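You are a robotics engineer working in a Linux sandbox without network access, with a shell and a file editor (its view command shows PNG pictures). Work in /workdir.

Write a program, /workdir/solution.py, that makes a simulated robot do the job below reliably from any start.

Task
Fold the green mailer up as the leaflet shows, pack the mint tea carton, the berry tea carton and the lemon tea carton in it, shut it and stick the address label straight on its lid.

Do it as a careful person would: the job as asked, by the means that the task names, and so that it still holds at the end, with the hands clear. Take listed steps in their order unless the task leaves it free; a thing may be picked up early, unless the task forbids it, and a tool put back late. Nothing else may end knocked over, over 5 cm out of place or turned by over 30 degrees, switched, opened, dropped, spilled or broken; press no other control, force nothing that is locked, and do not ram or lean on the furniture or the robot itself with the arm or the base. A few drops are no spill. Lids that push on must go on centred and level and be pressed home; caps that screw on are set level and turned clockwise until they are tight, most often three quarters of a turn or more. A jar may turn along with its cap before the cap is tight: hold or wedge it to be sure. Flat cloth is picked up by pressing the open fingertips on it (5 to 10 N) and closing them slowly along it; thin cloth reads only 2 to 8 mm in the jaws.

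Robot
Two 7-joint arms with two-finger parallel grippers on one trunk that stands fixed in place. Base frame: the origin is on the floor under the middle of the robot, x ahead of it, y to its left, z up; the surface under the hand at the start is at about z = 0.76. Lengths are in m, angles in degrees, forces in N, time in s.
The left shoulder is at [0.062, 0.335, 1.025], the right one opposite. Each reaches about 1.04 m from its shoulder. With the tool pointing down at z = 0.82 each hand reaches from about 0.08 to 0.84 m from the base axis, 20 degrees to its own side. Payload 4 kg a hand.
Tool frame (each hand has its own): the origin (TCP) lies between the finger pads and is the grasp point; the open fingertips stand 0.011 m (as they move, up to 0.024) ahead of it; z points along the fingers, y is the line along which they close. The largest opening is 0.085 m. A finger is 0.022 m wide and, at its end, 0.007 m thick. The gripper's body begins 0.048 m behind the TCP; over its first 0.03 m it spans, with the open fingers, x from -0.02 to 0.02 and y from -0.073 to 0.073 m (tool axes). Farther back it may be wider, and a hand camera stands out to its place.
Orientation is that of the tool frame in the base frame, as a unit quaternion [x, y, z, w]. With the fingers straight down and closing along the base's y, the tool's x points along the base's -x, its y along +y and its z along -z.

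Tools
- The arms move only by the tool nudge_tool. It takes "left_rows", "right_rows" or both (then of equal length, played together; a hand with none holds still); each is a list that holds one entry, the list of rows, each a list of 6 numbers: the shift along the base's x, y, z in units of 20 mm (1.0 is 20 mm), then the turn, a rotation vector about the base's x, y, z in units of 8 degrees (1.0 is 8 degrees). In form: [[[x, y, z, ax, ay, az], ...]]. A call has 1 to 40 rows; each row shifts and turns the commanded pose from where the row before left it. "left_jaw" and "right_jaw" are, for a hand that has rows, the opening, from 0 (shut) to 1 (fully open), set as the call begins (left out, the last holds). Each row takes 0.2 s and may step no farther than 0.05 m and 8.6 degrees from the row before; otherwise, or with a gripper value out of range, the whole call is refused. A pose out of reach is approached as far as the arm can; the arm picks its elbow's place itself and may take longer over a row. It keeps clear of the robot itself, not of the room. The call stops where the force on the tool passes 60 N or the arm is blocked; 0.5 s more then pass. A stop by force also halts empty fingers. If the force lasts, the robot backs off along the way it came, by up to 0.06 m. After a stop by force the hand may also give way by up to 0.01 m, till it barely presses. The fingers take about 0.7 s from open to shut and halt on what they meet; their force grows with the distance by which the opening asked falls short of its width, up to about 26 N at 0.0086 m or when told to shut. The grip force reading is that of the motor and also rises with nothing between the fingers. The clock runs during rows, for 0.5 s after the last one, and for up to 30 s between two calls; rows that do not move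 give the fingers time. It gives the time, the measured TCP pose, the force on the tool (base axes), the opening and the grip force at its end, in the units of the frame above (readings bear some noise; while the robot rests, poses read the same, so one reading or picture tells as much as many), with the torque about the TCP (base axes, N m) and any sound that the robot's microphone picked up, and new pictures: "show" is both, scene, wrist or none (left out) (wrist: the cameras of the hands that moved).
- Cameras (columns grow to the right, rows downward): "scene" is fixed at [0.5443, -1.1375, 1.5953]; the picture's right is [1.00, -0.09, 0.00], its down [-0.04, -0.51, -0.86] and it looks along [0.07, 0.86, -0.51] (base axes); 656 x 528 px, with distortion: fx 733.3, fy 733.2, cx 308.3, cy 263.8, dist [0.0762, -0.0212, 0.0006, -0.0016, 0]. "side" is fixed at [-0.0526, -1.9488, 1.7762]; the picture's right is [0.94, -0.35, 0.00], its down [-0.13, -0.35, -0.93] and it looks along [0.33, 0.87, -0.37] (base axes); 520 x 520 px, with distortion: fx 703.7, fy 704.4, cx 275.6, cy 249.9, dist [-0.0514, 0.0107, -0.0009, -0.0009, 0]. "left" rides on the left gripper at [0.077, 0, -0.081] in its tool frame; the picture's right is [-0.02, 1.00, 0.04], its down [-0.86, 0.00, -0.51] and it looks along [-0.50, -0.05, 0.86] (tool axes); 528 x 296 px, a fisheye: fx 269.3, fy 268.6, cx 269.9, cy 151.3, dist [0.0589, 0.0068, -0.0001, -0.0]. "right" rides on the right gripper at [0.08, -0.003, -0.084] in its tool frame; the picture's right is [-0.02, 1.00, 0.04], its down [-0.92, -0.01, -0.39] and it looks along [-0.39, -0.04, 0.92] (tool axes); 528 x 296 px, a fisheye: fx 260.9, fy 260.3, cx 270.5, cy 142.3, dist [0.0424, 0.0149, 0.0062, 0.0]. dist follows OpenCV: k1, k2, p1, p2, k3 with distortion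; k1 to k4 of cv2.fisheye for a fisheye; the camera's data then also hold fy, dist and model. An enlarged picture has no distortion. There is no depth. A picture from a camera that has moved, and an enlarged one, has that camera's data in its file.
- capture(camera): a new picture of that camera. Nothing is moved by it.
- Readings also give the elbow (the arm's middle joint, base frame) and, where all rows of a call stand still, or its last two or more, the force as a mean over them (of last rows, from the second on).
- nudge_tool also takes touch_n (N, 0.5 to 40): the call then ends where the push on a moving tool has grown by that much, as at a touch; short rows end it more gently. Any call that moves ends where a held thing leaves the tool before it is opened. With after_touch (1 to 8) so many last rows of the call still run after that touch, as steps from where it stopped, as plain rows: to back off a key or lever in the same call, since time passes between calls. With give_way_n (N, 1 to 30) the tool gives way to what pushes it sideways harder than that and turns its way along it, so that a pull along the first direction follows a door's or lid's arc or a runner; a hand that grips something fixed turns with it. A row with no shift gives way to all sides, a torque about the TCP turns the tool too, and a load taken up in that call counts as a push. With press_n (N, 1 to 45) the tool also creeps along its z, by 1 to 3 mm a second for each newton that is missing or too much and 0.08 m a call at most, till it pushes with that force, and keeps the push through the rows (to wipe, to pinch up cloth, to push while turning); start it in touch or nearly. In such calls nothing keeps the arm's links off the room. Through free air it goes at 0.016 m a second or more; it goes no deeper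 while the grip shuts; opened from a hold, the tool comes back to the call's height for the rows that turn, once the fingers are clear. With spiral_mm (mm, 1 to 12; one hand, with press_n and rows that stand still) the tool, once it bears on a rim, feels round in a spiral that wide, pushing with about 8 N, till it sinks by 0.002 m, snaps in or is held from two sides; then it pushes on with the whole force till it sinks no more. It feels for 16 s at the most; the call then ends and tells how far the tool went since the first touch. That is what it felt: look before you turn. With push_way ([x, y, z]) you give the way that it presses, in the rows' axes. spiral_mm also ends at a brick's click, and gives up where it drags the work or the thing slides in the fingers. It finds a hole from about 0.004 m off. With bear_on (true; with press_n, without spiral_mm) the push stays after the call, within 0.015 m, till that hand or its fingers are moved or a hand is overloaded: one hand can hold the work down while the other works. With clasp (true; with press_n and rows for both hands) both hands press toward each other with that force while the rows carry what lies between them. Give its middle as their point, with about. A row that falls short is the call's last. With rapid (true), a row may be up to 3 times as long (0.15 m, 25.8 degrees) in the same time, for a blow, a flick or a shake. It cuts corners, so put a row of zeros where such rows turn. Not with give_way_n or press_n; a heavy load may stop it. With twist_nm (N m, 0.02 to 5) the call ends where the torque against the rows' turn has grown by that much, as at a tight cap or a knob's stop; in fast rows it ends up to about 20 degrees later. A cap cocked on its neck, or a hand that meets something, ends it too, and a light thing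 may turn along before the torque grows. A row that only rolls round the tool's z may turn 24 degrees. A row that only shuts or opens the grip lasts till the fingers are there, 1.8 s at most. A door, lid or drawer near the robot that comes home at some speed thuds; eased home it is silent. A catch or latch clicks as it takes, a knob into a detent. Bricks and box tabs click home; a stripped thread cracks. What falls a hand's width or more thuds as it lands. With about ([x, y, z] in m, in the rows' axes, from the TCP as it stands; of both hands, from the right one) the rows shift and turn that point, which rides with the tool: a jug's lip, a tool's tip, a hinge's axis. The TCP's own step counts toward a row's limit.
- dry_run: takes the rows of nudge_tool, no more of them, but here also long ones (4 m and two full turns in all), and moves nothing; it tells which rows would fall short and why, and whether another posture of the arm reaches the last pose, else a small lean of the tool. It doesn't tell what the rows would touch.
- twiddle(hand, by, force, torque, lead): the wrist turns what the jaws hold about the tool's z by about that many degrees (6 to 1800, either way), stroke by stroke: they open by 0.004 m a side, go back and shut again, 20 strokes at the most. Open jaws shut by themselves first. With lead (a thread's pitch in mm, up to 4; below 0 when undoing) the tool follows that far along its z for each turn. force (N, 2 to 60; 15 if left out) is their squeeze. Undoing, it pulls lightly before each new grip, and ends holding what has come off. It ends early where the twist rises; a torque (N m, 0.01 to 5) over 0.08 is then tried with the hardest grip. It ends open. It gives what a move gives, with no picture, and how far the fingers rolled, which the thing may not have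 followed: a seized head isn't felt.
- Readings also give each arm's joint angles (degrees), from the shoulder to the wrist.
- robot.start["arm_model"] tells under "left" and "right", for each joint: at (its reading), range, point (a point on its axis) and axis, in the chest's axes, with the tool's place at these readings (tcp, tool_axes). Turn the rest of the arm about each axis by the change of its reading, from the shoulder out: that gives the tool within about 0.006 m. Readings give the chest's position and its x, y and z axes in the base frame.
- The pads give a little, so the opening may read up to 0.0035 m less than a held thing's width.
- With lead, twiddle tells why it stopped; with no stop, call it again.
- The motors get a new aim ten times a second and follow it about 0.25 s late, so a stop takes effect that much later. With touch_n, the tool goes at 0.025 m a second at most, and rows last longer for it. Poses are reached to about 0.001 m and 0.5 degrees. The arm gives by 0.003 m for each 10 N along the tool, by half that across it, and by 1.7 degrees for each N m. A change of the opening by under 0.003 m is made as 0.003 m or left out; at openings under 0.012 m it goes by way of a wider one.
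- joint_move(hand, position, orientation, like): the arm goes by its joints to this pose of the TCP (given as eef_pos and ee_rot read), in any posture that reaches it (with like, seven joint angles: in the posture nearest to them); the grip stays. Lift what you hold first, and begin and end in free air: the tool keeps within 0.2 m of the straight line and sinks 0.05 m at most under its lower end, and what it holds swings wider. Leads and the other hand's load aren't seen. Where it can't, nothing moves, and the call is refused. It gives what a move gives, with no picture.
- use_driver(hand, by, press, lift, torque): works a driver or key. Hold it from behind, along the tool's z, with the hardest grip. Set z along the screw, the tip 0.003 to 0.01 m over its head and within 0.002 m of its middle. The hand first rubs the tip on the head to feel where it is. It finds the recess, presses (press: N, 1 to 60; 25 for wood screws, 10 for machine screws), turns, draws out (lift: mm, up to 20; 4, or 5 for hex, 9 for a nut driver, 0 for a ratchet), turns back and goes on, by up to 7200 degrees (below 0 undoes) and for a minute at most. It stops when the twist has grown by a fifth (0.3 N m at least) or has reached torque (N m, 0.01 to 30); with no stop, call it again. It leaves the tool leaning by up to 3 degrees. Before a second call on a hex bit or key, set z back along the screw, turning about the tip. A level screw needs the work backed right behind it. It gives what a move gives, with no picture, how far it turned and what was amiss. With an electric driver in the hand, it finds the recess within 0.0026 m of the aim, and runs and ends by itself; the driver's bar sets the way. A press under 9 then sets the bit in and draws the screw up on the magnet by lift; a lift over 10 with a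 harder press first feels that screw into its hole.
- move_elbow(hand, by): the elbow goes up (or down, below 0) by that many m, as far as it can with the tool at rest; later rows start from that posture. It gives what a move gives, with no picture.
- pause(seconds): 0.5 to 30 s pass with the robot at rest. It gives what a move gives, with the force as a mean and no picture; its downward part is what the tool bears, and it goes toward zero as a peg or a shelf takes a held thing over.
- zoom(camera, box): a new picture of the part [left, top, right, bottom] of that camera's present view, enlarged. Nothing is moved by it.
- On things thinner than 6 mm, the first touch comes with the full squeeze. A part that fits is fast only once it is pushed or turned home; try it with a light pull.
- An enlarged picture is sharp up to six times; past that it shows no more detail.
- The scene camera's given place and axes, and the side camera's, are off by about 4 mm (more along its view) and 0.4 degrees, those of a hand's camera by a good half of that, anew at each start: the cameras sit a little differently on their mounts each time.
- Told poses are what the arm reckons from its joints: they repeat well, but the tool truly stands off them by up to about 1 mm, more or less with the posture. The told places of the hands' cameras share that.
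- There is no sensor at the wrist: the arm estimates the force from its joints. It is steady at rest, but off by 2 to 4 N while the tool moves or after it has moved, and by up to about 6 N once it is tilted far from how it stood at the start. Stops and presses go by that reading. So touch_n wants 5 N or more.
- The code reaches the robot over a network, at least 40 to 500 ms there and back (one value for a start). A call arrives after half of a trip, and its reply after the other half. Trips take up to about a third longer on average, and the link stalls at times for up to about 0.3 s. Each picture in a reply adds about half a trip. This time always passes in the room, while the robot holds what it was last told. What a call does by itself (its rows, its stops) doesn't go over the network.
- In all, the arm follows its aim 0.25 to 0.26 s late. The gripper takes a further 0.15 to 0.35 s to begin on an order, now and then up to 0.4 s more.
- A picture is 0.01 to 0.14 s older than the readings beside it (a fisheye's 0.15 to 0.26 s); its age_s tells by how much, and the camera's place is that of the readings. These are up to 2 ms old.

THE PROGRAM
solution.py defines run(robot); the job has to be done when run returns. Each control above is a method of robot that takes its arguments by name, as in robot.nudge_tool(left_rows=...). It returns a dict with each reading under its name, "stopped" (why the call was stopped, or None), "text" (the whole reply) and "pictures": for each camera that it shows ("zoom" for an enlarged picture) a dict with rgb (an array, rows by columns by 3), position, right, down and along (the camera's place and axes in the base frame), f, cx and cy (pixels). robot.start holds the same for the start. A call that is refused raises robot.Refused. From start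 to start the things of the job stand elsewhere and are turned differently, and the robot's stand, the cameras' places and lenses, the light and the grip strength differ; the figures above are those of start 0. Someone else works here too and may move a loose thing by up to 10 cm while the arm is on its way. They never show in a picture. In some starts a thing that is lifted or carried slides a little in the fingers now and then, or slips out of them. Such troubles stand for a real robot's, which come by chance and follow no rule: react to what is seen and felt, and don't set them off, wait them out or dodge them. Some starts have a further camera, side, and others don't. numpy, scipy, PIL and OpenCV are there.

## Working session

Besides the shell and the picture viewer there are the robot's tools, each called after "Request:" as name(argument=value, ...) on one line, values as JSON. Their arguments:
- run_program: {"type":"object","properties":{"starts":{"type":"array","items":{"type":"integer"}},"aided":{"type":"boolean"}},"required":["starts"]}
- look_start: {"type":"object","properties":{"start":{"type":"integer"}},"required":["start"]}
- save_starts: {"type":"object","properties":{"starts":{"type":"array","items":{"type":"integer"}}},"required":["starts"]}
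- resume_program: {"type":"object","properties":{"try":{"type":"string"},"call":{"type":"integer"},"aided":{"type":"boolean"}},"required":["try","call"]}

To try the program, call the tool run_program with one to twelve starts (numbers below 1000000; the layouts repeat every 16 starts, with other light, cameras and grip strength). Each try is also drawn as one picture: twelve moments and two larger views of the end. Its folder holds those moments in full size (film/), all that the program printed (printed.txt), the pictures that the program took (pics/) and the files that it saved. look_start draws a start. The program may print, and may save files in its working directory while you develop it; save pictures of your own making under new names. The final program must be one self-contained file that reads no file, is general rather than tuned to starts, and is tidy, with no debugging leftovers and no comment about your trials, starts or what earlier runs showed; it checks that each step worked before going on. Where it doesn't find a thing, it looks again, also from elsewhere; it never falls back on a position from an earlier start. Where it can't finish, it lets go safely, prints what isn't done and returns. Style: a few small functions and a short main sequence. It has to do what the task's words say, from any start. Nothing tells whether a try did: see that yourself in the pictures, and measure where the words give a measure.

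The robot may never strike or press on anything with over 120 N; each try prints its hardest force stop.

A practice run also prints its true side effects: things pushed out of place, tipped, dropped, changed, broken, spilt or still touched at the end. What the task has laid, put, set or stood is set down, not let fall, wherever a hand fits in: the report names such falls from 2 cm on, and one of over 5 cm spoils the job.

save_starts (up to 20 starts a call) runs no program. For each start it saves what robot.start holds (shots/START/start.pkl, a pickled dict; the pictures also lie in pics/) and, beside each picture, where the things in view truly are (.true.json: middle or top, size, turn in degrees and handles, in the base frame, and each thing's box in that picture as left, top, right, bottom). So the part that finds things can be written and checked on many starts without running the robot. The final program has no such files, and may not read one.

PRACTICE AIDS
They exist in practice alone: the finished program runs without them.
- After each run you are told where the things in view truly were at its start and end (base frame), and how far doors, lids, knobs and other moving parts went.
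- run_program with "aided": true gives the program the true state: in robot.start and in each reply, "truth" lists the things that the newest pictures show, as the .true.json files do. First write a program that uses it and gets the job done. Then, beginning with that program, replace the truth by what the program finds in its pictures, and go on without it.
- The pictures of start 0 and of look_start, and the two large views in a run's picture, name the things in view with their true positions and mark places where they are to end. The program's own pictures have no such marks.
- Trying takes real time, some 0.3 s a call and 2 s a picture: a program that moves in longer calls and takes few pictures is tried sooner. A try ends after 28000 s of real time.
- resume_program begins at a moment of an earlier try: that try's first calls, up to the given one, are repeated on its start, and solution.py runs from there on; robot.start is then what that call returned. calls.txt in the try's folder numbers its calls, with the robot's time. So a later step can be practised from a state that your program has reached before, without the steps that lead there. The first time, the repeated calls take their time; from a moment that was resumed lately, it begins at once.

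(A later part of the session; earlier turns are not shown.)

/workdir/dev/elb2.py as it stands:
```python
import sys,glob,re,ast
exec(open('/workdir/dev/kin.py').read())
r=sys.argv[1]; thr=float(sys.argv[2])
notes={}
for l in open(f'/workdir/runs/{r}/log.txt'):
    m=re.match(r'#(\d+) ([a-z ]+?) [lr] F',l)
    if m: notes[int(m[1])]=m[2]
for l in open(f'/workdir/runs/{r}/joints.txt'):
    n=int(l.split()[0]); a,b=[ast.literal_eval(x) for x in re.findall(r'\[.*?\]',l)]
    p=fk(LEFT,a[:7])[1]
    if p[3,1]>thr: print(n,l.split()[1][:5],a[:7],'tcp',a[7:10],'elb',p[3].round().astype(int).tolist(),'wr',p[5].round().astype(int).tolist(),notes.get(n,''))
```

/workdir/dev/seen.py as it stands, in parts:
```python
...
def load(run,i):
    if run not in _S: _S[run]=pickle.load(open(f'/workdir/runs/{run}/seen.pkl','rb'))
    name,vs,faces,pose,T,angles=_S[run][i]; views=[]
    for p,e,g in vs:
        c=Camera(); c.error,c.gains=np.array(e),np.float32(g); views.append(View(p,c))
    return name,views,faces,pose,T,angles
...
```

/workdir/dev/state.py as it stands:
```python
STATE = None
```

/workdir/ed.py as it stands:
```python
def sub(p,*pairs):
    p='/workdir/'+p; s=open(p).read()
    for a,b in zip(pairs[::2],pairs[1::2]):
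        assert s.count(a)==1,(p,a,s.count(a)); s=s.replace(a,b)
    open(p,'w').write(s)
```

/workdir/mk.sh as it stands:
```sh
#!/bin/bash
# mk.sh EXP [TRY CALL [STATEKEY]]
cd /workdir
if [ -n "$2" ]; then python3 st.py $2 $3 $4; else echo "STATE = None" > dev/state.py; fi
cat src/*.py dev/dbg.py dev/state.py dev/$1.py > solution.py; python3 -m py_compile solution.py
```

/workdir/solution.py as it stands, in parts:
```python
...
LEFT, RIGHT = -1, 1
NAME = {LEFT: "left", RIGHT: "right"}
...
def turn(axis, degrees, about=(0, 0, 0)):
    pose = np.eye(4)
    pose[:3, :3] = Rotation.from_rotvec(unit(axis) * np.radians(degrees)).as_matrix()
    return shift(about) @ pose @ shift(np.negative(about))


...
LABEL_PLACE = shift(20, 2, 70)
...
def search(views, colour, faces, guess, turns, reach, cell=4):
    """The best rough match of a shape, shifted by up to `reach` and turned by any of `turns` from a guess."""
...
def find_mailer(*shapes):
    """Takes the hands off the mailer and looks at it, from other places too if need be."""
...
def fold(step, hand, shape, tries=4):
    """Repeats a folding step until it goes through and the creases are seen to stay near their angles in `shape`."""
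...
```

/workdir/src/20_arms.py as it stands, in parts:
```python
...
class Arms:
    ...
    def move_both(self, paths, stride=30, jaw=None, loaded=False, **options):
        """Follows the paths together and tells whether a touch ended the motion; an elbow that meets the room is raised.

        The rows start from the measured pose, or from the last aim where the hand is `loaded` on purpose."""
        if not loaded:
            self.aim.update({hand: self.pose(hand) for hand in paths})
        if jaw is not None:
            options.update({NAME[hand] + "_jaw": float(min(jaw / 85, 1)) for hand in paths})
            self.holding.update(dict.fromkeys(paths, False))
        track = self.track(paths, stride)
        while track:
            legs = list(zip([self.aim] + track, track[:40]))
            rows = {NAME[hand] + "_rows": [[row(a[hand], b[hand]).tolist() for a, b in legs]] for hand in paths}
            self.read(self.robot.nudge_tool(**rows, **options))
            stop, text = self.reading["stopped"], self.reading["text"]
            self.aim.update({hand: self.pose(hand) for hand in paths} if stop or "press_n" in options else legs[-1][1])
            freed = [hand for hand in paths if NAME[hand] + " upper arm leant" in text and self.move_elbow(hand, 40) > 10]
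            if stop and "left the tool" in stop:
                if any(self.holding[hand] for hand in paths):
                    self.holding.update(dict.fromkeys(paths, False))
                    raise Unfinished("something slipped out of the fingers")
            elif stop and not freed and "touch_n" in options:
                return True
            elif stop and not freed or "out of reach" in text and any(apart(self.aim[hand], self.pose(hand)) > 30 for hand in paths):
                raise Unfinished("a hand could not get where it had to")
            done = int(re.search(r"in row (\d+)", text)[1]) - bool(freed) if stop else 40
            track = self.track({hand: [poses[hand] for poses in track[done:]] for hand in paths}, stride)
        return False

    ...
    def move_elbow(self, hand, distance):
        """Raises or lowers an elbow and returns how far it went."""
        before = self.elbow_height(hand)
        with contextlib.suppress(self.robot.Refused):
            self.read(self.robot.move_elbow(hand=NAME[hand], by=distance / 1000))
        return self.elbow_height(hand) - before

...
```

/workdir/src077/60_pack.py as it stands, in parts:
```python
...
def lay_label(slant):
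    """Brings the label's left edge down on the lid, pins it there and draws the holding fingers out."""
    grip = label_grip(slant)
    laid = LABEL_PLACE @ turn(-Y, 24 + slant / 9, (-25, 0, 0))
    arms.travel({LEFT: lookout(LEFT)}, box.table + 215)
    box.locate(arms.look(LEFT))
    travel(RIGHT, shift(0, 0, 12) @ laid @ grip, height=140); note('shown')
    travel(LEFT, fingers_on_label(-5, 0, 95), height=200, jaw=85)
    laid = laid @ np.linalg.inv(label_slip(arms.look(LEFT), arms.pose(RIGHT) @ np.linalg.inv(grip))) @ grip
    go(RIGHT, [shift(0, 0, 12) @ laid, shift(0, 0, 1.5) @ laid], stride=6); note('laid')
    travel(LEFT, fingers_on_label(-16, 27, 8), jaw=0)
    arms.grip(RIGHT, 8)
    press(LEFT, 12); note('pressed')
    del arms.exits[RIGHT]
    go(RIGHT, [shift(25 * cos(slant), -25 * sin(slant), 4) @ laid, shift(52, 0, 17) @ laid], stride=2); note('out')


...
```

```bash
cd /workdir && grep -ho "'stopped [^:]*: [^;']*" runs/*/log.txt | sed 's/[0-9.]\+/N/g; s/left hand\|right hand/H/' | cut -c1-150 | sort | uniq -c | sort -rn | head -12; python3 - <<'E'
from ed import sub
sub('src/20_arms.py',
'''            freed = [hand for hand in paths if NAME[hand] + " upper arm leant" in text and self.move_elbow(hand, 40) > 10]
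''','''            freed = any(re.search(NAME[hand] + " (upper |fore)arm leant", text) and self.move_elbow(hand, 40) > 10 for hand in paths)
''','- bool(freed) if','- freed if')
sub('src/60_pack.py','laid = LABEL_PLACE @ turn(-Y','laid = LABEL_PLACE @ turn(Z, 1) @ turn(-Y')
E
cat > dev/x26.py <<'E'
def main():
    st = pickle.load(open('/workdir/runs/078_start30006/states.pkl', 'rb')) if 0 else None
    arms.exits[LEFT] = 45, ((0, 0, -60),)
    arms.holding[LEFT] = False
    find_mailer()
    fold(fold_back_wall, RIGHT, {"back": 72, "lid": -25})
E
sed -i '2d' dev/x26.py; cat st.py; ./mk.sh x26 078_start30006 66 && tail -7 solution.py | cut -c1-200
```

```text
     25 'stopped in row N (H): the held thing left the tool
      5 'stopped in row N (H): the arm was blocked (upper arm on something outside)
      4 'stopped in row N (H): the arm was blocked (forearm on something outside)
      1 'stopped in row N (H): the force on the tool passed its limit at N N (the readings are from after the stop)
      1 'stopped in row N (H): the arm was blocked (hand on the other arm)
      1 'stopped in row N (H): the arm was blocked (arm near the other arm)
      1 'stopped in row N (H): the arm was blocked
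import sys,pickle
S=pickle.load(open(f'/workdir/runs/{sys.argv[1]}/states.pkl','rb')); n=int(sys.argv[2])
k=max([k for k in S if k<=n] or [min(S)]) if len(sys.argv)<4 else int(sys.argv[3])
open('/workdir/dev/state.py','w').write(f'N0 = {n}\nSTATE = {S[k]!r}\n'); print('state',k,'for call',n)
state 66 for call 66
N0 = 66
STATE = ([485.0, -109.83610286114718, 763.1010950830936, -89.99999999999999], {'base': 0.0, 'front': 83.88437375689277, 'back': 0.0, 'lid': 0.0, 'tuck': 0.0, ('front ear', -1): 0.0, ('back ear', -1): 
def main():
    arms.exits[LEFT] = 45, ((0, 0, -60),)
    arms.holding[LEFT] = False
    find_mailer()
    fold(fold_back_wall, RIGHT, {"back": 72, "lid": -25})
```

Request:
resume_program(try="077_start30006", call=67)

```text
start 30006: the program ran to its end; ended at 254 s after 33 calls; force stops 0; side effects: none; picture: runs/082_start30006/film.png
truly, at the start (base frame, m): green mailer middle [0.579, -0.112, 0.765], turned -135.0 degrees; mint tea carton middle [0.566, 0.239, 0.779], turned 5.0 degrees; green mailer inside top [0.582, -0.115, 0.766], turned -135.0 degrees; berry tea carton middle [0.557, 0.324, 0.779], turned -170.0 degrees; lemon tea carton middle [0.589, 0.159, 0.779], turned -149.0 degrees; address label middle [0.543, -0.449, 0.838], turned -77.0 degrees; green mailer right wall top middle [0.467, -0.226, 0.765], turned to 0.0 degrees (shut 90.0, open 0.0); green mailer right front ear middle [0.441, -0.129, 0.765], turned to -0.0 degrees (shut 90.0, open 0.0); green mailer right inner wall middle [0.441, -0.252, 0.765], turned to 0.0 degrees (shut 90.0, open 0.0); green mailer right outer wall middle [0.493, -0.199, 0.765], turned to -0.0 degrees (shut 90.0, open 0.0); tea carton board middle [0.578,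 0.234, 0.767], turned 7.0 degrees; green mailer right back ear middle [0.565, -0.25, 0.765], turned to 0.0 degrees (shut 90.0, open 0.0); green mailer front wall middle [0.517, -0.05, 0.765], turned to 0.0 degrees (shut 90.0, open 0.0); green mailer left front ear middle [0.594, 0.027, 0.765], turned to -0.0 degrees (shut 90.0, open 0.0); green mailer back wall middle [0.642, -0.174, 0.765], turned to -0.0 degrees (shut 90.0, open 0.0); green mailer right lid wing middle [0.632, -0.307, 0.765], turned to 0.0 degrees (shut 90.0, open 0.0)
truly, at the end (base frame, m): green mailer middle [0.52, -0.11, 0.765], turned -90.0 degrees; mint tea carton middle [0.55, 0.254, 0.779], turned -4.0 degrees; green mailer inside top [0.524, -0.11, 0.766], turned -90.0 degrees; berry tea carton middle [0.554, 0.338, 0.779], turned -178.0 degrees; lemon tea carton middle [0.562, 0.171, 0.779], turned -158.0 degrees; address label middle [0.543, -0.449, 0.838], turned -77.0 degrees; green mailer right lid wing middle [0.632, -0.213, 0.866], turned to -1.3 degrees (shut 90.0, open 0.0); green mailer left lid wing middle [0.632, -0.008, 0.867], turned to 1.3 degrees (shut 90.0, open 0.0); green mailer right front ear middle [0.461, -0.219, 0.797], turned to -5.6 degrees (shut 90.0, open 0.0); green mailer left front ear middle [0.461, -0.001, 0.797], turned to -5.6 degrees (shut 90.0, open 0.0); green mailer right back ear middle [0.584, -0.219, 0.796], turned to -1.0 degrees (shut 90.0, open 0.0); green mailer left back ear middle [0.585, -0.001, 0.796], turned to -1.0 degrees (shut 90.0, open 0.0); green mailer right wall top middle [0.52, -0.27, 0.765], turned to 0.1 degrees (shut 90.0, open 0.0); green mailer right inner wall middle [0.52, -0.307, 0.765], turned to -0.1 degrees (shut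 90.0, open 0.0); green mailer left inner wall middle [0.521, 0.087, 0.766], turned to 1.0 degrees (shut 90.0, open 0.0); green mailer left wall top middle [0.521, 0.05, 0.765], turned to 1.0 degrees (shut 90.0, open 0.0)
truly, parts that move: green mailer right wall top turns from 90 (shut) to 0 (open) degrees: 0 at the start, -0.6 to 0.1 on the way, 0.1 at the end; green mailer right front ear turns from 90 (shut) to 0 (open) degrees: -0 at the start, -5.6 to -0 on the way, -5.6 at the end; green mailer right inner wall turns from 90 (shut) to 0 (open) degrees: 0 at the start, -0.6 to 0 on the way, -0.1 at the end; green mailer right outer wall turns from 90 (shut) to 0 (open) degrees: -0 at the start, -0 to 0.6 on the way, 0.5 at the end; green mailer right back ear turns from 90 (shut) to 0 (open) degrees: 0 at the start, -6.6 to 0.1 on the way, -1 at the end; green mailer front wall turns from 90 (shut) to 0 (open) degrees: 0 at the start, 0 to 89 on the way, 84.5 at the end; green mailer left front ear turns from 90 (shut) to 0 (open) degrees: -0 at the start, -5.6 to -0 on the way, -5.6 at the end; green mailer back wall turns from 90 (shut) to 0 (open) degrees: -0 at the start, -0 to 138.2 on the way, 72.4 at the end
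```

```bash
cd /workdir && cut -c1-230 runs/082_start30006/log.txt | head -16; python3 dev/elb2.py 082_start30006 480 | cut -c1-110; ./mk.sh x1 && tail -2 solution.py
```

```text
   ! 67 nudge_tool ['heard: thud']
   ! 68 nudge_tool ['the left upper arm leant on something, up to 23 N', 'stopped in row 2 (left hand): the arm was blocked (upper arm on something outside); the commanded pose is now the measured one']
   ! 69 move_elbow ['the left upper arm leant on something, up to 15 N']
   ! 70 nudge_tool ['the left upper arm leant on something, up to 16 N']
   ! 71 move_elbow ['the left upper arm leant on something, up to 20 N']
#76 [0] see mailer q=0.92 [ 480.  -108.4  763.1  -92. ]  F=78 | 
#79 taken l F(-1,-0,3) e(0,-0,0) w2.7   
#81 rolled l F(1,0,1) e(-0,-1,-0) w2.7   
#84 taken r F(0,-0,-2) e(1,1,-0) w2.7   
#85 bent [ 3.8 -5.5 10.2] r F(6,4,10) e(2,2,7) w3.3   
#86 bent [ 0.6 -3.2  1.8] r F(3,1,2) e(0,0,0) w3.3   
#88 bent [-0.1 -3.8  4.7] r F(4,-0,5) e(-0,-1,1) w3.3   
#98 [1] see mailer q=0.87 [ 520.5 -110.1  763.1  -90.5]  F=85 B=73 lid=-28 | 
#98 [2] see mailer q=0.87 [ 520.5 -110.2  763.1  -90.5]  F=85 B=73 lid=-28 | 
#98 [3] see mailer q=0.38 [ 520.4 -110.8  763.1  -90.5]  F=85 B=-4 lid=-3 | 
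67 nudge [-30, 74, -71, 120, 36, 2, 51] tcp [428, -29, 891] elb [404, 540, 1146] wr [423, 251, 1024] 
68 nudge [-37, 74, -76, 122, 36, 9, 51] tcp [425, 6, 909] elb [375, 581, 1147] wr [417, 286, 1045] 
69 move_ [-36, 69, -71, 122, -11, 8, 97] tcp [426, 7, 909] elb [370, 567, 1181] wr [417, 287, 1046] 
70 nudge [-38, 68, -71, 122, -16, 10, 102] tcp [426, 24, 917] elb [360, 576, 1188] wr [418, 300, 1051] 
71 move_ [-37, 62, -64, 122, -48, 15, 133] tcp [428, 26, 917] elb [349, 559, 1227] wr [419, 308, 1051] 
81 nudge [-30, 74, -71, 120, 36, 3, 51] tcp [428, -28, 892] elb [404, 540, 1146] wr [423, 251, 1024] rolled
82 nudge [-30, 74, -71, 120, 36, 3, 51] tcp [429, -28, 891] elb [404, 540, 1146] wr [423, 251, 1024] 
83 nudge [-30, 74, -71, 120, 36, 3, 51] tcp [429, -28, 891] elb [404, 540, 1146] wr [423, 251, 1024] 
84 nudge [-30, 74, -71, 120, 36, 3, 51] tcp [429, -28, 891] elb [404, 540, 1146] wr [423, 251, 1024] taken
    print = lambda *a, **k: builtins.print(*a, **k) if k else log('RESULT', *a)
    real_run(spy)
```

Request:
run_program(starts=[30000,30001,30003,30004,30010,30012,40006,40001,40007,40009,40013,40011])

```text
start 30000: the program ran to its end; ended at 1033 s after 413 calls; force stops 0; side effects: none; picture: runs/083_start30000/film.png
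truly, at the start (base frame, m): green mailer middle [0.567, 0.086, 0.761], turned -100.0 degrees; mint tea carton middle [0.446, 0.412, 0.776], turned 104.0 degrees; green mailer inside top [0.571, 0.085, 0.763], turned -100.0 degrees; berry tea carton middle [0.515, 0.448, 0.776], turned 115.0 degrees; lemon tea carton middle [0.583, 0.468, 0.776], turned -70.0 degrees; address label middle [0.535, -0.247, 0.835], turned -115.0 degrees; tea carton board middle [0.519, 0.431, 0.764], turned -68.0 degrees; green mailer right front ear middle [0.463, -0.007, 0.761], turned to -0.0 degrees (shut 90.0, open 0.0); green mailer front wall middle [0.481, 0.101, 0.761], turned to 0.0 degrees (shut 90.0, open 0.0); water jug middle [0.702, 0.694, 0.865], turned 125.0 degrees; green mailer right outer wall middle [0.546, -0.035, 0.761], turned to -0.0 degrees (shut 90.0, open 0.0); green mailer right wall top middle [0.539, -0.072, 0.761], turned to 0.0 degrees (shut 90.0, open 0.0); green mailer right inner wall middle [0.533, -0.108, 0.761], turned to 0.0 degrees (shut 90.0, open 0.0); green mailer left inner wall middle [0.601, 0.279, 0.761], turned to 0.0 degrees (shut 90.0, open 0.0); green mailer left wall top middle [0.595, 0.243, 0.761], turned to 0.0 degrees (shut 90.0, open 0.0); green mailer left front ear middle [0.501, 0.208, 0.761], turned to -0.0 degrees (shut 90.0, open 0.0)
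truly, at the end (base frame, m): green mailer middle [0.576, 0.003, 0.761], turned -91.0 degrees; mint tea carton middle [0.579, 0.002, 0.771], turned 0.0 degrees; green mailer inside top [0.58, 0.002, 0.763], turned -91.0 degrees; berry tea carton middle [0.576, 0.002, 0.788], turned 0.0 degrees; lemon tea carton middle [0.572, 0.002, 0.805], turned 180.0 degrees; address label middle [0.577, -0.017, 0.829], turned -91.0 degrees; green mailer right wall top middle [0.575, -0.083, 0.83], turned to 84.3 degrees (shut 90.0, open 0.0); green mailer left wall top middle [0.577, 0.088, 0.83], turned to 85.1 degrees (shut 90.0, open 0.0); green mailer right lid wing middle [0.577, -0.075, 0.802], turned to 88.1 degrees (shut 90.0, open 0.0); green mailer right outer wall middle [0.575, -0.086, 0.796], turned to 89.7 degrees (shut 90.0, open 0.0); green mailer left lid wing middle [0.579, 0.08, 0.802], turned to 89.1 degrees (shut 90.0, open 0.0); green mailer right inner wall middle [0.575, -0.079, 0.797], turned to 96.0 degrees (shut 90.0, open 0.0); green mailer left outer wall middle [0.577, 0.091, 0.796], turned to 89.6 degrees (shut 90.0, open 0.0); green mailer right front ear middle [0.545, -0.082, 0.794], turned to 89.5 degrees (shut 90.0, open 0.0); green mailer left front ear middle [0.547, 0.088, 0.794], turned to 89.5 degrees (shut 90.0, open 0.0); green mailer left inner wall middle [0.577, 0.084, 0.797], turned to 94.3 degrees (shut 90.0, open 0.0)
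truly, parts that move: green mailer right front ear turns from 90 (shut) to 0 (open) degrees: -0 at the start, -18 to 152.4 on the way, 89.5 at the end; green mailer front wall turns from 90 (shut) to 0 (open) degrees: 0 at the start, 0 to 143 on the way, 89.3 at the end; green mailer right outer wall turns from 90 (shut) to 0 (open) degrees: -0 at the start, -0 to 90 on the way, 89.7 at the end; green mailer right wall top turns from 90 (shut) to 0 (open) degrees: 0 at the start, 0 to 98 on the way, 84.3 at the end; green mailer right inner wall turns from 90 (shut) to 0 (open) degrees: 0 at the start, 0 to 106.3 on the way, 96 at the end; green mailer left inner wall turns from 90 (shut) to 0 (open) degrees: 0 at the start, 0 to 110.5 on the way, 94.3 at the end; green mailer left wall top turns from 90 (shut) to 0 (open) degrees: 0 at the start, 0 to 96.5 on the way, 85.1 at the end; green mailer left front ear turns from 90 (shut) to 0 (open) degrees: -0 at the start, -18 to 152.1 on the way, 89.5 at the end

start 30001: the program ran to its end; ended at 1001 s after 413 calls; force stops 0; side effects: none; picture: runs/083_start30001/film.png
truly, at the start (base frame, m): green mailer middle [0.479, -0.114, 0.761], turned -84.0 degrees; mint tea carton middle [0.442, 0.25, 0.775], turned 92.0 degrees; green mailer inside top [0.483, -0.113, 0.763], turned -84.0 degrees; berry tea carton middle [0.613, 0.233, 0.775], turned -106.0 degrees; lemon tea carton middle [0.518, 0.243, 0.775], turned 93.0 degrees; address label middle [0.4, -0.415, 0.835], turned -115.0 degrees; green mailer right outer wall middle [0.49, -0.236, 0.761], turned to -0.0 degrees (shut 90.0, open 0.0); green mailer right wall top middle [0.494, -0.273, 0.761], turned to 0.0 degrees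 (shut 90.0, open 0.0); green mailer right inner wall middle [0.498, -0.309, 0.761], turned to 0.0 degrees (shut 90.0, open 0.0); green mailer right back ear middle [0.575, -0.214, 0.761], turned to 0.0 degrees (shut 90.0, open 0.0); green mailer right front ear middle [0.403, -0.23, 0.761], turned to -0.0 degrees (shut 90.0, open 0.0); green mailer left inner wall middle [0.46, 0.082, 0.761], turned to 0.0 degrees (shut 90.0, open 0.0); green mailer left wall top middle [0.463, 0.045, 0.761], turned to 0.0 degrees (shut 90.0, open 0.0); green mailer back wall middle [0.566, -0.105, 0.761], turned to -0.0 degrees (shut 90.0, open 0.0); green mailer front wall middle [0.391, -0.122, 0.761], turned to 0.0 degrees (shut 90.0, open 0.0); green mailer left outer wall middle [0.467, 0.008, 0.761], turned to -0.0 degrees (shut 90.0, open 0.0)
truly, at the end (base frame, m): green mailer middle [0.576, 0.003, 0.761], turned -91.0 degrees; mint tea carton middle [0.582, 0.001, 0.771], turned 0.0 degrees; green mailer inside top [0.58, 0.003, 0.763], turned -91.0 degrees; berry tea carton middle [0.581, 0.001, 0.787], turned -180.0 degrees; lemon tea carton middle [0.579, 0.002, 0.803], turned 0.0 degrees; address label middle [0.576, -0.015, 0.829], turned -89.0 degrees; green mailer right wall top middle [0.575, -0.082, 0.83], turned to 85.4 degrees (shut 90.0, open 0.0); green mailer left wall top middle [0.578, 0.088, 0.83], turned to 83.5 degrees (shut 90.0, open 0.0); green mailer right lid wing middle [0.577, -0.075, 0.802], turned to 88.1 degrees (shut 90.0, open 0.0); green mailer right outer wall middle [0.575, -0.085, 0.795], turned to 89.7 degrees (shut 90.0, open 0.0); green mailer left lid wing middle [0.579, 0.08, 0.802], turned to 89.1 degrees (shut 90.0, open 0.0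); green mailer left outer wall middle [0.578, 0.092, 0.795], turned to 89.6 degrees (shut 90.0, open 0.0); green mailer right inner wall middle [0.575, -0.079, 0.796], turned to 94.9 degrees (shut 90.0, open 0.0); green mailer right front ear middle [0.545, -0.082, 0.794], turned to 89.5 degrees (shut 90.0, open 0.0); green mailer left front ear middle [0.547, 0.089, 0.794], turned to 89.5 degrees (shut 90.0, open 0.0); green mailer left inner wall middle [0.577, 0.084, 0.797], turned to 95.8 degrees (shut 90.0, open 0.0)
truly, parts that move: green mailer right outer wall turns from 90 (shut) to 0 (open) degrees: -0 at the start, -0 to 90 on the way, 89.7 at the end; green mailer right wall top turns from 90 (shut) to 0 (open) degrees: 0 at the start, 0 to 98 on the way, 85.4 at the end; green mailer right inner wall turns from 90 (shut) to 0 (open) degrees: 0 at the start, 0 to 106.1 on the way, 94.9 at the end; green mailer right back ear turns from 90 (shut) to 0 (open) degrees: 0 at the start, -6.2 to 152.9 on the way, 89.5 at the end; green mailer right front ear turns from 90 (shut) to 0 (open) degrees: -0 at the start, -16.5 to 150.6 on the way, 89.5 at the end; green mailer left inner wall turns from 90 (shut) to 0 (open) degrees: 0 at the start, 0 to 109.1 on the way, 95.8 at the end; green mailer left wall top turns from 90 (shut) to 0 (open) degrees: 0 at the start, 0 to 95.1 on the way, 83.5 at the end; green mailer back wall turns from 90 (shut) to 0 (open) degrees: -0 at the start, -0 to 138.1 on the way, 91 at the end

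start 30003: the program ran to its end; ended at 1031 s after 420 calls; force stops 0; side effects: none; picture: runs/083_start30003/film.png
truly, at the start (base frame, m): green mailer middle [0.606, 0.152, 0.763], turned -126.0 degrees; mint tea carton middle [0.66, 0.441, 0.778], turned -76.0 degrees; green mailer inside top [0.609, 0.15, 0.765], turned -126.0 degrees; berry tea carton middle [0.504, 0.409, 0.778], turned -69.0 degrees; lemon tea carton middle [0.596, 0.42, 0.778], turned -79.0 degrees; address label middle [0.506, -0.268, 0.837], turned -110.0 degrees; tea carton board middle [0.584, 0.421, 0.766], turned -82.0 degrees; water jug middle [0.77, 0.617, 0.867], turned 70.0 degrees; green mailer right inner wall middle [0.492, -0.007, 0.763], turned to 0.0 degrees (shut 90.0, open 0.0); green mailer right wall top middle [0.513, 0.022, 0.763], turned to 0.0 degrees (shut 90.0, open 0.0); green mailer right front ear middle [0.472, 0.114, 0.763], turned to -0.0 degrees (shut 90.0, open 0.0); green mailer right outer wall middle [0.535, 0.053, 0.763], turned to -0.0 degrees (shut 90.0, open 0.0); green mailer left front ear middle [0.599, 0.291, 0.763], turned to -0.0 degrees (shut 90.0, open 0.0); green mailer right back ear middle [0.613, 0.014, 0.763], turned to 0.0 degrees (shut 90.0, open 0.0); green mailer left inner wall middle [0.721, 0.312, 0.763], turned to 0.0 degrees (shut 90.0, open 0.0); green mailer front wall middle [0.535, 0.204, 0.763], turned to 0.0 degrees (shut 90.0, open 0.0)
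truly, at the end (base frame, m): green mailer middle [0.574, 0.002, 0.763], turned -90.0 degrees; mint tea carton middle [0.571, 0.003, 0.773], turned 179.0 degrees; green mailer inside top [0.578, 0.002, 0.765], turned -90.0 degrees; berry tea carton middle [0.569, 0.003, 0.79], turned -180.0 degrees; lemon tea carton middle [0.568, 0.003, 0.807], turned 180.0 degrees; address label middle [0.575, -0.018, 0.831], turned -90.0 degrees; green mailer right wall top middle [0.574, -0.083, 0.832], turned to 84.5 degrees (shut 90.0, open 0.0); green mailer left wall top middle [0.575, 0.087, 0.832], turned to 83.1 degrees (shut 90.0, open 0.0); green mailer right lid wing middle [0.575, -0.076, 0.804], turned to 88.1 degrees (shut 90.0, open 0.0); green mailer left lid wing middle [0.577, 0.08, 0.804], turned to 89.1 degrees (shut 90.0, open 0.0); green mailer right outer wall middle [0.574, -0.086, 0.798], turned to 89.7 degrees (shut 90.0, open 0.0); green mailer left outer wall middle [0.575, 0.091, 0.798], turned to 89.6 degrees (shut 90.0, open 0.0); green mailer right inner wall middle [0.574, -0.08, 0.799], turned to 95.8 degrees (shut 90.0, open 0.0); green mailer right front ear middle [0.543, -0.083, 0.796], turned to 89.5 degrees (shut 90.0, open 0.0); green mailer left front ear middle [0.545, 0.088, 0.796], turned to 89.5 degrees (shut 90.0, open 0.0); green mailer left inner wall middle [0.575, 0.084, 0.799], turned to 96.3 degrees (shut 90.0, open 0.0)
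truly, parts that move: green mailer right inner wall turns from 90 (shut) to 0 (open) degrees: 0 at the start, 0 to 105.3 on the way, 95.8 at the end; green mailer right wall top turns from 90 (shut) to 0 (open) degrees: 0 at the start, 0 to 98.1 on the way, 84.5 at the end; green mailer right front ear turns from 90 (shut) to 0 (open) degrees: -0 at the start, -16.6 to 150 on the way, 89.5 at the end; green mailer right outer wall turns from 90 (shut) to 0 (open) degrees: -0 at the start, -0 to 89.8 on the way, 89.7 at the end; green mailer left front ear turns from 90 (shut) to 0 (open) degrees: -0 at the start, -16.6 to 150.9 on the way, 89.5 at the end; green mailer right back ear turns from 90 (shut) to 0 (open) degrees: 0 at the start, -6.3 to 152.8 on the way, 89.5 at the end; green mailer left inner wall turns from 90 (shut) to 0 (open) degrees: 0 at the start, 0 to 110.2 on the way, 96.3 at the end; green mailer front wall turns from 90 (shut) to 0 (open) degrees: 0 at the start, 0 to 142.5 on the way, 89.3 at the end

start 30004: the program ran to its end; ended at 1008 s after 416 calls; force stops 0; side effects: none; picture: runs/083_start30004/film.png
truly, at the start (base frame, m): green mailer middle [0.508, -0.014, 0.769], turned -87.0 degrees; mint tea carton middle [0.686, 0.309, 0.784], turned -83.0 degrees; green mailer inside top [0.512, -0.014, 0.77], turned -87.0 degrees; berry tea carton middle [0.533, 0.317, 0.784], turned 121.0 degrees; lemon tea carton middle [0.619, 0.327, 0.784], turned 86.0 degrees; address label middle [0.482, -0.356, 0.843], turned -75.0 degrees; green mailer right front ear middle [0.427, -0.127, 0.769], turned to -0.0 degrees (shut 90.0, open 0.0); green mailer right outer wall middle [0.514, -0.137, 0.769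], turned to -0.0 degrees (shut 90.0, open 0.0); green mailer right wall top middle [0.516, -0.174, 0.769], turned to 0.0 degrees (shut 90.0, open 0.0); green mailer right inner wall middle [0.517, -0.211, 0.769], turned to 0.0 degrees (shut 90.0, open 0.0); green mailer front wall middle [0.421, -0.018, 0.769], turned to 0.0 degrees (shut 90.0, open 0.0); green mailer left inner wall middle [0.499, 0.182, 0.769], turned to 0.0 degrees (shut 90.0, open 0.0); green mailer right back ear middle [0.6, -0.119, 0.769], turned to 0.0 degrees (shut 90.0, open 0.0); label feeder middle [0.528, -0.343, 0.805], turned -75.0 degrees; tea carton board middle [0.606, 0.322, 0.771], turned 88.0 degrees; green mailer left wall top middle [0.501, 0.145, 0.769], turned to 0.0 degrees (shut 90.0, open 0.0)
truly, at the end (base frame, m): green mailer middle [0.574, 0.004, 0.769], turned -90.0 degrees; mint tea carton middle [0.582, 0.003, 0.779], turned -180.0 degrees; green mailer inside top [0.578, 0.004, 0.77], turned -90.0 degrees; berry tea carton middle [0.579, 0.002, 0.797], turned 0.0 degrees; lemon tea carton middle [0.574, 0.003, 0.815], turned -1.0 degrees; address label middle [0.575, -0.017, 0.836], turned -87.0 degrees; green mailer right wall top middle [0.573, -0.081, 0.837], turned to 84.3 degrees (shut 90.0, open 0.0); green mailer left wall top middle [0.574, 0.089, 0.837], turned to 82.4 degrees (shut 90.0, open 0.0); green mailer right lid wing middle [0.575, -0.074, 0.809], turned to 88.1 degrees (shut 90.0, open 0.0); green mailer right outer wall middle [0.573, -0.085, 0.803], turned to 89.7 degrees (shut 90.0, open 0.0); green mailer left lid wing middle [0.575, 0.081, 0.809], turned to 89.1 degrees (shut 90.0, open 0.0); green mailer left outer wall middle [0.574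, 0.092, 0.803], turned to 89.6 degrees (shut 90.0, open 0.0); green mailer right inner wall middle [0.573, -0.078, 0.804], turned to 96.0 degrees (shut 90.0, open 0.0); green mailer right front ear middle [0.543, -0.081, 0.802], turned to 89.5 degrees (shut 90.0, open 0.0); green mailer left inner wall middle [0.574, 0.085, 0.804], turned to 97.0 degrees (shut 90.0, open 0.0); green mailer left front ear middle [0.543, 0.089, 0.802], turned to 89.5 degrees (shut 90.0, open 0.0)
truly, parts that move: green mailer right front ear turns from 90 (shut) to 0 (open) degrees: -0 at the start, -16.6 to 149.9 on the way, 89.5 at the end; green mailer right outer wall turns from 90 (shut) to 0 (open) degrees: -0 at the start, -0 to 89.7 on the way, 89.7 at the end; green mailer right wall top turns from 90 (shut) to 0 (open) degrees: 0 at the start, 0 to 98.1 on the way, 84.3 at the end; green mailer right inner wall turns from 90 (shut) to 0 (open) degrees: 0 at the start, 0 to 100.4 on the way, 96 at the end; green mailer front wall turns from 90 (shut) to 0 (open) degrees: 0 at the start, 0 to 142.5 on the way, 89.3 at the end; green mailer left inner wall turns from 90 (shut) to 0 (open) degrees: 0 at the start, 0 to 102.2 on the way, 97 at the end; green mailer right back ear turns from 90 (shut) to 0 (open) degrees: 0 at the start, -5.9 to 152.7 on the way, 89.5 at the end; green mailer left wall top turns from 90 (shut) to 0 (open) degrees: 0 at the start, 0 to 95 on the way, 82.4 at the end

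start 30010: the program ran to its end; ended at 1009 s after 413 calls; force stops 0; side effects: none; picture: runs/083_start30010/film.png
truly, at the start (base frame, m): green mailer middle [0.587, 0.014, 0.768], turned -81.0 degrees; mint tea carton middle [0.671, 0.247, 0.783], turned 115.0 degrees; green mailer inside top [0.591, 0.014, 0.77], turned -81.0 degrees; berry tea carton middle [0.798, 0.324, 0.783], turned 140.0 degrees; lemon tea carton middle [0.727, 0.303, 0.783], turned 131.0 degrees; address label middle [0.564, -0.339, 0.842], turned -125.0 degrees; green mailer right front ear middle [0.519, -0.108, 0.768], turned to -0.0 degrees (shut 90.0, open 0.0); green mailer right inner wall middle [0.619, -0.18, 0.768], turned to 0.0 degrees (shut 90.0, open 0.0); green mailer right wall top middle [0.613, -0.144, 0.768], turned to 0.0 degrees (shut 90.0, open 0.0); green mailer right outer wall middle [0.607, -0.107, 0.768], turned to -0.0 degrees (shut 90.0, open 0.0); green mailer left inner wall middle [0.554, 0.208, 0.768], turned to 0.0 degrees (shut 90.0, open 0.0); green mailer front wall middle [0.5, -0.001, 0.768], turned to 0.0 degrees (shut 90.0, open 0.0); label feeder middle [0.603, -0.366, 0.804], turned -125.0 degrees; green mailer left wall top middle [0.561, 0.171, 0.768], turned to 0.0 degrees (shut 90.0, open 0.0); green mailer right back ear middle [0.69, -0.079, 0.768], turned to 0.0 degrees (shut 90.0, open 0.0); green mailer left front ear middle [0.484, 0.107, 0.768], turned to -0.0 degrees (shut 90.0, open 0.0)
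truly, at the end (base frame, m): green mailer middle [0.576, 0.003, 0.768], turned -90.0 degrees; mint tea carton middle [0.583, 0.001, 0.778], turned -1.0 degrees; green mailer inside top [0.58, 0.003, 0.77], turned -90.0 degrees; berry tea carton middle [0.581, 0.001, 0.794], turned -1.0 degrees; lemon tea carton middle [0.576, 0.003, 0.811], turned 0.0 degrees; address label middle [0.577, -0.019, 0.836], turned -90.0 degrees; green mailer left wall top middle [0.576, 0.088, 0.837], turned to 83.6 degrees (shut 90.0, open 0.0); green mailer right wall top middle [0.575, -0.083, 0.836], turned to 85.7 degrees (shut 90.0, open 0.0); green mailer left lid wing middle [0.578, 0.08, 0.809], turned to 89.1 degrees (shut 90.0, open 0.0); green mailer right lid wing middle [0.577, -0.075, 0.809], turned to 88.1 degrees (shut 90.0, open 0.0); green mailer left outer wall middle [0.576, 0.091, 0.802], turned to 89.6 degrees (shut 90.0, open 0.0); green mailer right outer wall middle [0.575, -0.086, 0.802], turned to 89.7 degrees (shut 90.0, open 0.0); green mailer left front ear middle [0.546, 0.088, 0.801], turned to 89.5 degrees (shut 90.0, open 0.0); green mailer left inner wall middle [0.576, 0.084, 0.804], turned to 95.8 degrees (shut 90.0, open 0.0); green mailer right inner wall middle [0.575, -0.079, 0.803], turned to 94.6 degrees (shut 90.0, open 0.0); green mailer right front ear middle [0.545, -0.082, 0.801], turned to 89.5 degrees (shut 90.0, open 0.0)
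truly, parts that move: green mailer right front ear turns from 90 (shut) to 0 (open) degrees: -0 at the start, -14.9 to 151.3 on the way, 89.5 at the end; green mailer right inner wall turns from 90 (shut) to 0 (open) degrees: 0 at the start, 0 to 102.3 on the way, 94.6 at the end; green mailer right wall top turns from 90 (shut) to 0 (open) degrees: 0 at the start, 0 to 98 on the way, 85.7 at the end; green mailer right outer wall turns from 90 (shut) to 0 (open) degrees: -0 at the start, -0 to 89.7 on the way, 89.7 at the end; green mailer left inner wall turns from 90 (shut) to 0 (open) degrees: 0 at the start, 0 to 109.6 on the way, 95.8 at the end; green mailer front wall turns from 90 (shut) to 0 (open) degrees: 0 at the start, 0 to 142.2 on the way, 89.3 at the end; green mailer left wall top turns from 90 (shut) to 0 (open) degrees: 0 at the start, 0 to 94.8 on the way, 83.6 at the end; green mailer right back ear turns from 90 (shut) to 0 (open) degrees: 0 at the start, -6 to 152.9 on the way, 89.5 at the end

start 30012: the program ran to its end; ended at 964 s after 412 calls; force stops 0; side effects: none; picture: runs/083_start30012/film.png
truly, at the start (base frame, m): green mailer middle [0.532, 0.079, 0.766], turned -49.0 degrees; mint tea carton middle [0.399, 0.383, 0.78], turned 102.0 degrees; green mailer inside top [0.535, 0.082, 0.767], turned -49.0 degrees; berry tea carton middle [0.469, 0.389, 0.78], turned -82.0 degrees; lemon tea carton middle [0.561, 0.438, 0.78], turned 117.0 degrees; address label middle [0.487, -0.322, 0.84], turned -101.0 degrees; tea carton board middle [0.486, 0.413, 0.768], turned -64.0 degrees; green mailer left lid wing middle [0.598, 0.27, 0.766], turned to 0.0 degrees (shut 90.0, open 0.0); green mailer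 left back ear middle [0.527, 0.218, 0.766], turned to 0.0 degrees (shut 90.0, open 0.0); green mailer front wall middle [0.465, 0.022, 0.766], turned to 0.0 degrees (shut 90.0, open 0.0); green mailer left inner wall middle [0.404, 0.228, 0.766], turned to 0.0 degrees (shut 90.0, open 0.0); green mailer left front ear middle [0.395, 0.105, 0.766], turned to -0.0 degrees (shut 90.0, open 0.0); green mailer left wall top middle [0.428, 0.201, 0.766], turned to 0.0 degrees (shut 90.0, open 0.0); green mailer left outer wall middle [0.452, 0.172, 0.766], turned to -0.0 degrees (shut 90.0, open 0.0); water jug middle [0.662, 0.636, 0.869], turned 110.0 degrees; green mailer right front ear middle [0.537, -0.06, 0.766], turned to -0.0 degrees (shut 90.0, open 0.0)
truly, at the end (base frame, m): green mailer middle [0.575, 0.002, 0.766], turned -91.0 degrees; mint tea carton middle [0.576, 0.002, 0.775], turned 0.0 degrees; green mailer inside top [0.579, 0.002, 0.767], turned -91.0 degrees; berry tea carton middle [0.576, 0.001, 0.791], turned 180.0 degrees; lemon tea carton middle [0.571, 0.002, 0.806], turned 0.0 degrees; address label middle [0.575, -0.017, 0.833], turned -89.0 degrees; green mailer right wall top middle [0.575, -0.083, 0.834], turned to 84.2 degrees (shut 90.0, open 0.0); green mailer left wall top middle [0.576, 0.087, 0.834], turned to 83.0 degrees (shut 90.0, open 0.0); green mailer right lid wing middle [0.576, -0.076, 0.806], turned to 88.1 degrees (shut 90.0, open 0.0); green mailer right outer wall middle [0.575, -0.086, 0.8], turned to 89.7 degrees (shut 90.0, open 0.0); green mailer left lid wing middle [0.578, 0.079, 0.806], turned to 89.1 degrees (shut 90.0, open 0.0); green mailer right inner wall middle [0.575, -0.08, 0.801], turned to 96.1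 degrees (shut 90.0, open 0.0); green mailer right front ear middle [0.544, -0.083, 0.799], turned to 89.5 degrees (shut 90.0, open 0.0); green mailer left outer wall middle [0.576, 0.091, 0.8], turned to 89.6 degrees (shut 90.0, open 0.0); green mailer left front ear middle [0.546, 0.087, 0.799], turned to 89.5 degrees (shut 90.0, open 0.0); green mailer left inner wall middle [0.576, 0.083, 0.801], turned to 96.4 degrees (shut 90.0, open 0.0)
truly, parts that move: green mailer left lid wing turns from 90 (shut) to 0 (open) degrees: 0 at the start, -0.3 to 92.2 on the way, 89.1 at the end; green mailer left back ear turns from 90 (shut) to 0 (open) degrees: 0 at the start, -1 to 152.5 on the way, 89.5 at the end; green mailer front wall turns from 90 (shut) to 0 (open) degrees: 0 at the start, 0 to 142.2 on the way, 89.3 at the end; green mailer left inner wall turns from 90 (shut) to 0 (open) degrees: 0 at the start, 0 to 109.6 on the way, 96.4 at the end; green mailer left front ear turns from 90 (shut) to 0 (open) degrees: -0 at the start, -15.8 to 152 on the way, 89.5 at the end; green mailer left wall top turns from 90 (shut) to 0 (open) degrees: 0 at the start, 0 to 95 on the way, 83 at the end; green mailer left outer wall turns from 90 (shut) to 0 (open) degrees: -0 at the start, -0 to 90.3 on the way, 89.6 at the end; green mailer right front ear turns from 90 (shut) to 0 (open) degrees: -0 at the start, -15.8 to 150.9 on the way, 89.5 at the end

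start 40006: the program ran to its end; ended at 1154 s after 426 calls; force stops 0; side effects: none; picture: runs/083_start40006/film.png
truly, at the start (base frame, m): green mailer middle [0.579, -0.112, 0.765], turned -135.0 degrees; mint tea carton middle [0.566, 0.239, 0.779], turned 5.0 degrees; green mailer inside top [0.582, -0.115, 0.766], turned -135.0 degrees; berry tea carton middle [0.557, 0.324, 0.779], turned -170.0 degrees; lemon tea carton middle [0.589, 0.159, 0.779], turned -149.0 degrees; address label middle [0.543, -0.449, 0.838], turned -77.0 degrees; tea carton board middle [0.578, 0.234, 0.767], turned 7.0 degrees; green mailer right front ear middle [0.441, -0.129, 0.765], turned to -0.0 degrees (shut 90.0, open 0.0); green mailer right wall top middle [0.467, -0.226, 0.765], turned to 0.0 degrees (shut 90.0, open 0.0); green mailer right inner wall middle [0.441, -0.252, 0.765], turned to 0.0 degrees (shut 90.0, open 0.0); green mailer right outer wall middle [0.493, -0.199, 0.765], turned to -0.0 degrees (shut 90.0, open 0.0); green mailer right back ear middle [0.565, -0.25, 0.765], turned to 0.0 degrees (shut 90.0, open 0.0); green mailer front wall middle [0.517, -0.05, 0.765], turned to 0.0 degrees (shut 90.0, open 0.0); green mailer left front ear middle [0.594, 0.027, 0.765], turned to -0.0 degrees (shut 90.0, open 0.0); green mailer back wall middle [0.642, -0.174, 0.765], turned to -0.0 degrees (shut 90.0, open 0.0); green mailer right lid wing middle [0.632, -0.307, 0.765], turned to 0.0 degrees (shut 90.0, open 0.0)
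truly, at the end (base frame, m): green mailer middle [0.576, -0.008, 0.765], turned -91.0 degrees; mint tea carton middle [0.585, -0.008, 0.774], turned -180.0 degrees; green mailer inside top [0.58, -0.008, 0.766], turned -91.0 degrees; berry tea carton middle [0.583, -0.008, 0.79], turned 0.0 degrees; lemon tea carton middle [0.58, -0.009, 0.806], turned -179.0 degrees; address label middle [0.577, -0.028, 0.832], turned -90.0 degrees; green mailer right wall top middle [0.575, -0.093, 0.833], turned to 85.3 degrees (shut 90.0, open 0.0); green mailer left wall top middle [0.577, 0.077, 0.833], turned to 84.0 degrees (shut 90.0, open 0.0); green mailer right lid wing middle [0.577, -0.086, 0.805], turned to 88.1 degrees (shut 90.0, open 0.0); green mailer right outer wall middle [0.575, -0.096, 0.799], turned to 89.7 degrees (shut 90.0, open 0.0); green mailer left lid wing middle [0.579, 0.07, 0.805], turned to 89.1 degrees (shut 90.0, open 0.0); green mailer right inner wall middle [0.575, -0.09, 0.8], turned to 95.0 degrees (shut 90.0, open 0.0); green mailer left outer wall middle [0.577, 0.081, 0.799], turned to 89.6 degrees (shut 90.0, open 0.0); green mailer right front ear middle [0.545, -0.093, 0.797], turned to 89.5 degrees (shut 90.0, open 0.0); green mailer left front ear middle [0.547, 0.078, 0.797], turned to 89.5 degrees (shut 90.0, open 0.0); green mailer left inner wall middle [0.577, 0.074, 0.8], turned to 95.4 degrees (shut 90.0, open 0.0)
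truly, parts that move: green mailer right front ear turns from 90 (shut) to 0 (open) degrees: -0 at the start, -14.1 to 151.3 on the way, 89.5 at the end; green mailer right wall top turns from 90 (shut) to 0 (open) degrees: 0 at the start, 0 to 98 on the way, 85.3 at the end; green mailer right inner wall turns from 90 (shut) to 0 (open) degrees: 0 at the start, 0 to 106.4 on the way, 95 at the end; green mailer right outer wall turns from 90 (shut) to 0 (open) degrees: -0 at the start, -0 to 90 on the way, 89.7 at the end; green mailer right back ear turns from 90 (shut) to 0 (open) degrees: 0 at the start, -7 to 152.9 on the way, 89.5 at the end; green mailer front wall turns from 90 (shut) to 0 (open) degrees: 0 at the start, 0 to 141.8 on the way, 89.3 at the end; green mailer left front ear turns from 90 (shut) to 0 (open) degrees: -0 at the start, -14.1 to 152.1 on the way, 89.5 at the end; green mailer back wall turns from 90 (shut) to 0 (open) degrees: -0 at the start, -0.2 to 138.3 on the way, 91 at the end

start 40001: the program ran to its end; ended at 981 s after 420 calls; force stops 0; side effects: none; picture: runs/083_start40001/film.png
truly, at the start (base frame, m): green mailer middle [0.479, -0.114, 0.761], turned -84.0 degrees; mint tea carton middle [0.442, 0.25, 0.775], turned 92.0 degrees; green mailer inside top [0.483, -0.113, 0.763], turned -84.0 degrees; berry tea carton middle [0.613, 0.233, 0.775], turned -106.0 degrees; lemon tea carton middle [0.518, 0.243, 0.775], turned 93.0 degrees; address label middle [0.4, -0.415, 0.835], turned -115.0 degrees; green mailer right front ear middle [0.403, -0.23, 0.761], turned to -0.0 degrees (shut 90.0, open 0.0); green mailer front wall middle [0.391, -0.122, 0.761], turned to 0.0 degrees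 (shut 90.0, open 0.0); green mailer right outer wall middle [0.49, -0.236, 0.761], turned to -0.0 degrees (shut 90.0, open 0.0); tea carton board middle [0.529, 0.239, 0.764], turned 94.0 degrees; green mailer right wall top middle [0.494, -0.273, 0.761], turned to 0.0 degrees (shut 90.0, open 0.0); green mailer left inner wall middle [0.46, 0.082, 0.761], turned to 0.0 degrees (shut 90.0, open 0.0); green mailer right inner wall middle [0.498, -0.309, 0.761], turned to 0.0 degrees (shut 90.0, open 0.0); green mailer right back ear middle [0.575, -0.214, 0.761], turned to 0.0 degrees (shut 90.0, open 0.0); green mailer back wall middle [0.566, -0.105, 0.761], turned to -0.0 degrees (shut 90.0, open 0.0); green mailer left wall top middle [0.463, 0.045, 0.761], turned to 0.0 degrees (shut 90.0, open 0.0)
truly, at the end (base frame, m): green mailer middle [0.573, 0.005, 0.761], turned -90.0 degrees; mint tea carton middle [0.579, 0.003, 0.771], turned 1.0 degrees; green mailer inside top [0.577, 0.005, 0.763], turned -90.0 degrees; berry tea carton middle [0.579, 0.003, 0.787], turned -179.0 degrees; lemon tea carton middle [0.578, 0.004, 0.803], turned 2.0 degrees; address label middle [0.574, -0.017, 0.829], turned -89.0 degrees; green mailer right wall top middle [0.573, -0.08, 0.83], turned to 84.6 degrees (shut 90.0, open 0.0); green mailer left wall top middle [0.573, 0.09, 0.83], turned to 83.4 degrees (shut 90.0, open 0.0); green mailer right lid wing middle [0.575, -0.073, 0.802], turned to 88.1 degrees (shut 90.0, open 0.0); green mailer right outer wall middle [0.573, -0.084, 0.795], turned to 89.7 degrees (shut 90.0, open 0.0); green mailer left lid wing middle [0.574, 0.082, 0.802], turned to 89.1 degrees (shut 90.0, open 0.0); green mailer left outer wall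 middle [0.573, 0.093, 0.795], turned to 89.6 degrees (shut 90.0, open 0.0); green mailer right front ear middle [0.543, -0.08, 0.794], turned to 89.5 degrees (shut 90.0, open 0.0); green mailer right inner wall middle [0.573, -0.077, 0.796], turned to 95.8 degrees (shut 90.0, open 0.0); green mailer left inner wall middle [0.573, 0.086, 0.797], turned to 96.0 degrees (shut 90.0, open 0.0); green mailer left front ear middle [0.542, 0.09, 0.794], turned to 89.5 degrees (shut 90.0, open 0.0)
truly, parts that move: green mailer right front ear turns from 90 (shut) to 0 (open) degrees: -0 at the start, -16.6 to 150.9 on the way, 89.5 at the end; green mailer front wall turns from 90 (shut) to 0 (open) degrees: 0 at the start, 0 to 142.5 on the way, 89.3 at the end; green mailer right outer wall turns from 90 (shut) to 0 (open) degrees: -0 at the start, -0 to 89.8 on the way, 89.7 at the end; green mailer right wall top turns from 90 (shut) to 0 (open) degrees: 0 at the start, 0 to 98 on the way, 84.6 at the end; green mailer left inner wall turns from 90 (shut) to 0 (open) degrees: 0 at the start, 0 to 108.9 on the way, 96 at the end; green mailer right inner wall turns from 90 (shut) to 0 (open) degrees: 0 at the start, 0 to 99.7 on the way, 95.8 at the end; green mailer right back ear turns from 90 (shut) to 0 (open) degrees: 0 at the start, -5.9 to 152.4 on the way, 89.5 at the end; green mailer back wall turns from 90 (shut) to 0 (open) degrees: -0 at the start, -0 to 137.9 on the way, 91 at the end

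start 40007: the program ran to its end; ended at 1098 s after 447 calls; force stops 0; side effects: none; picture: runs/083_start40007/film.png
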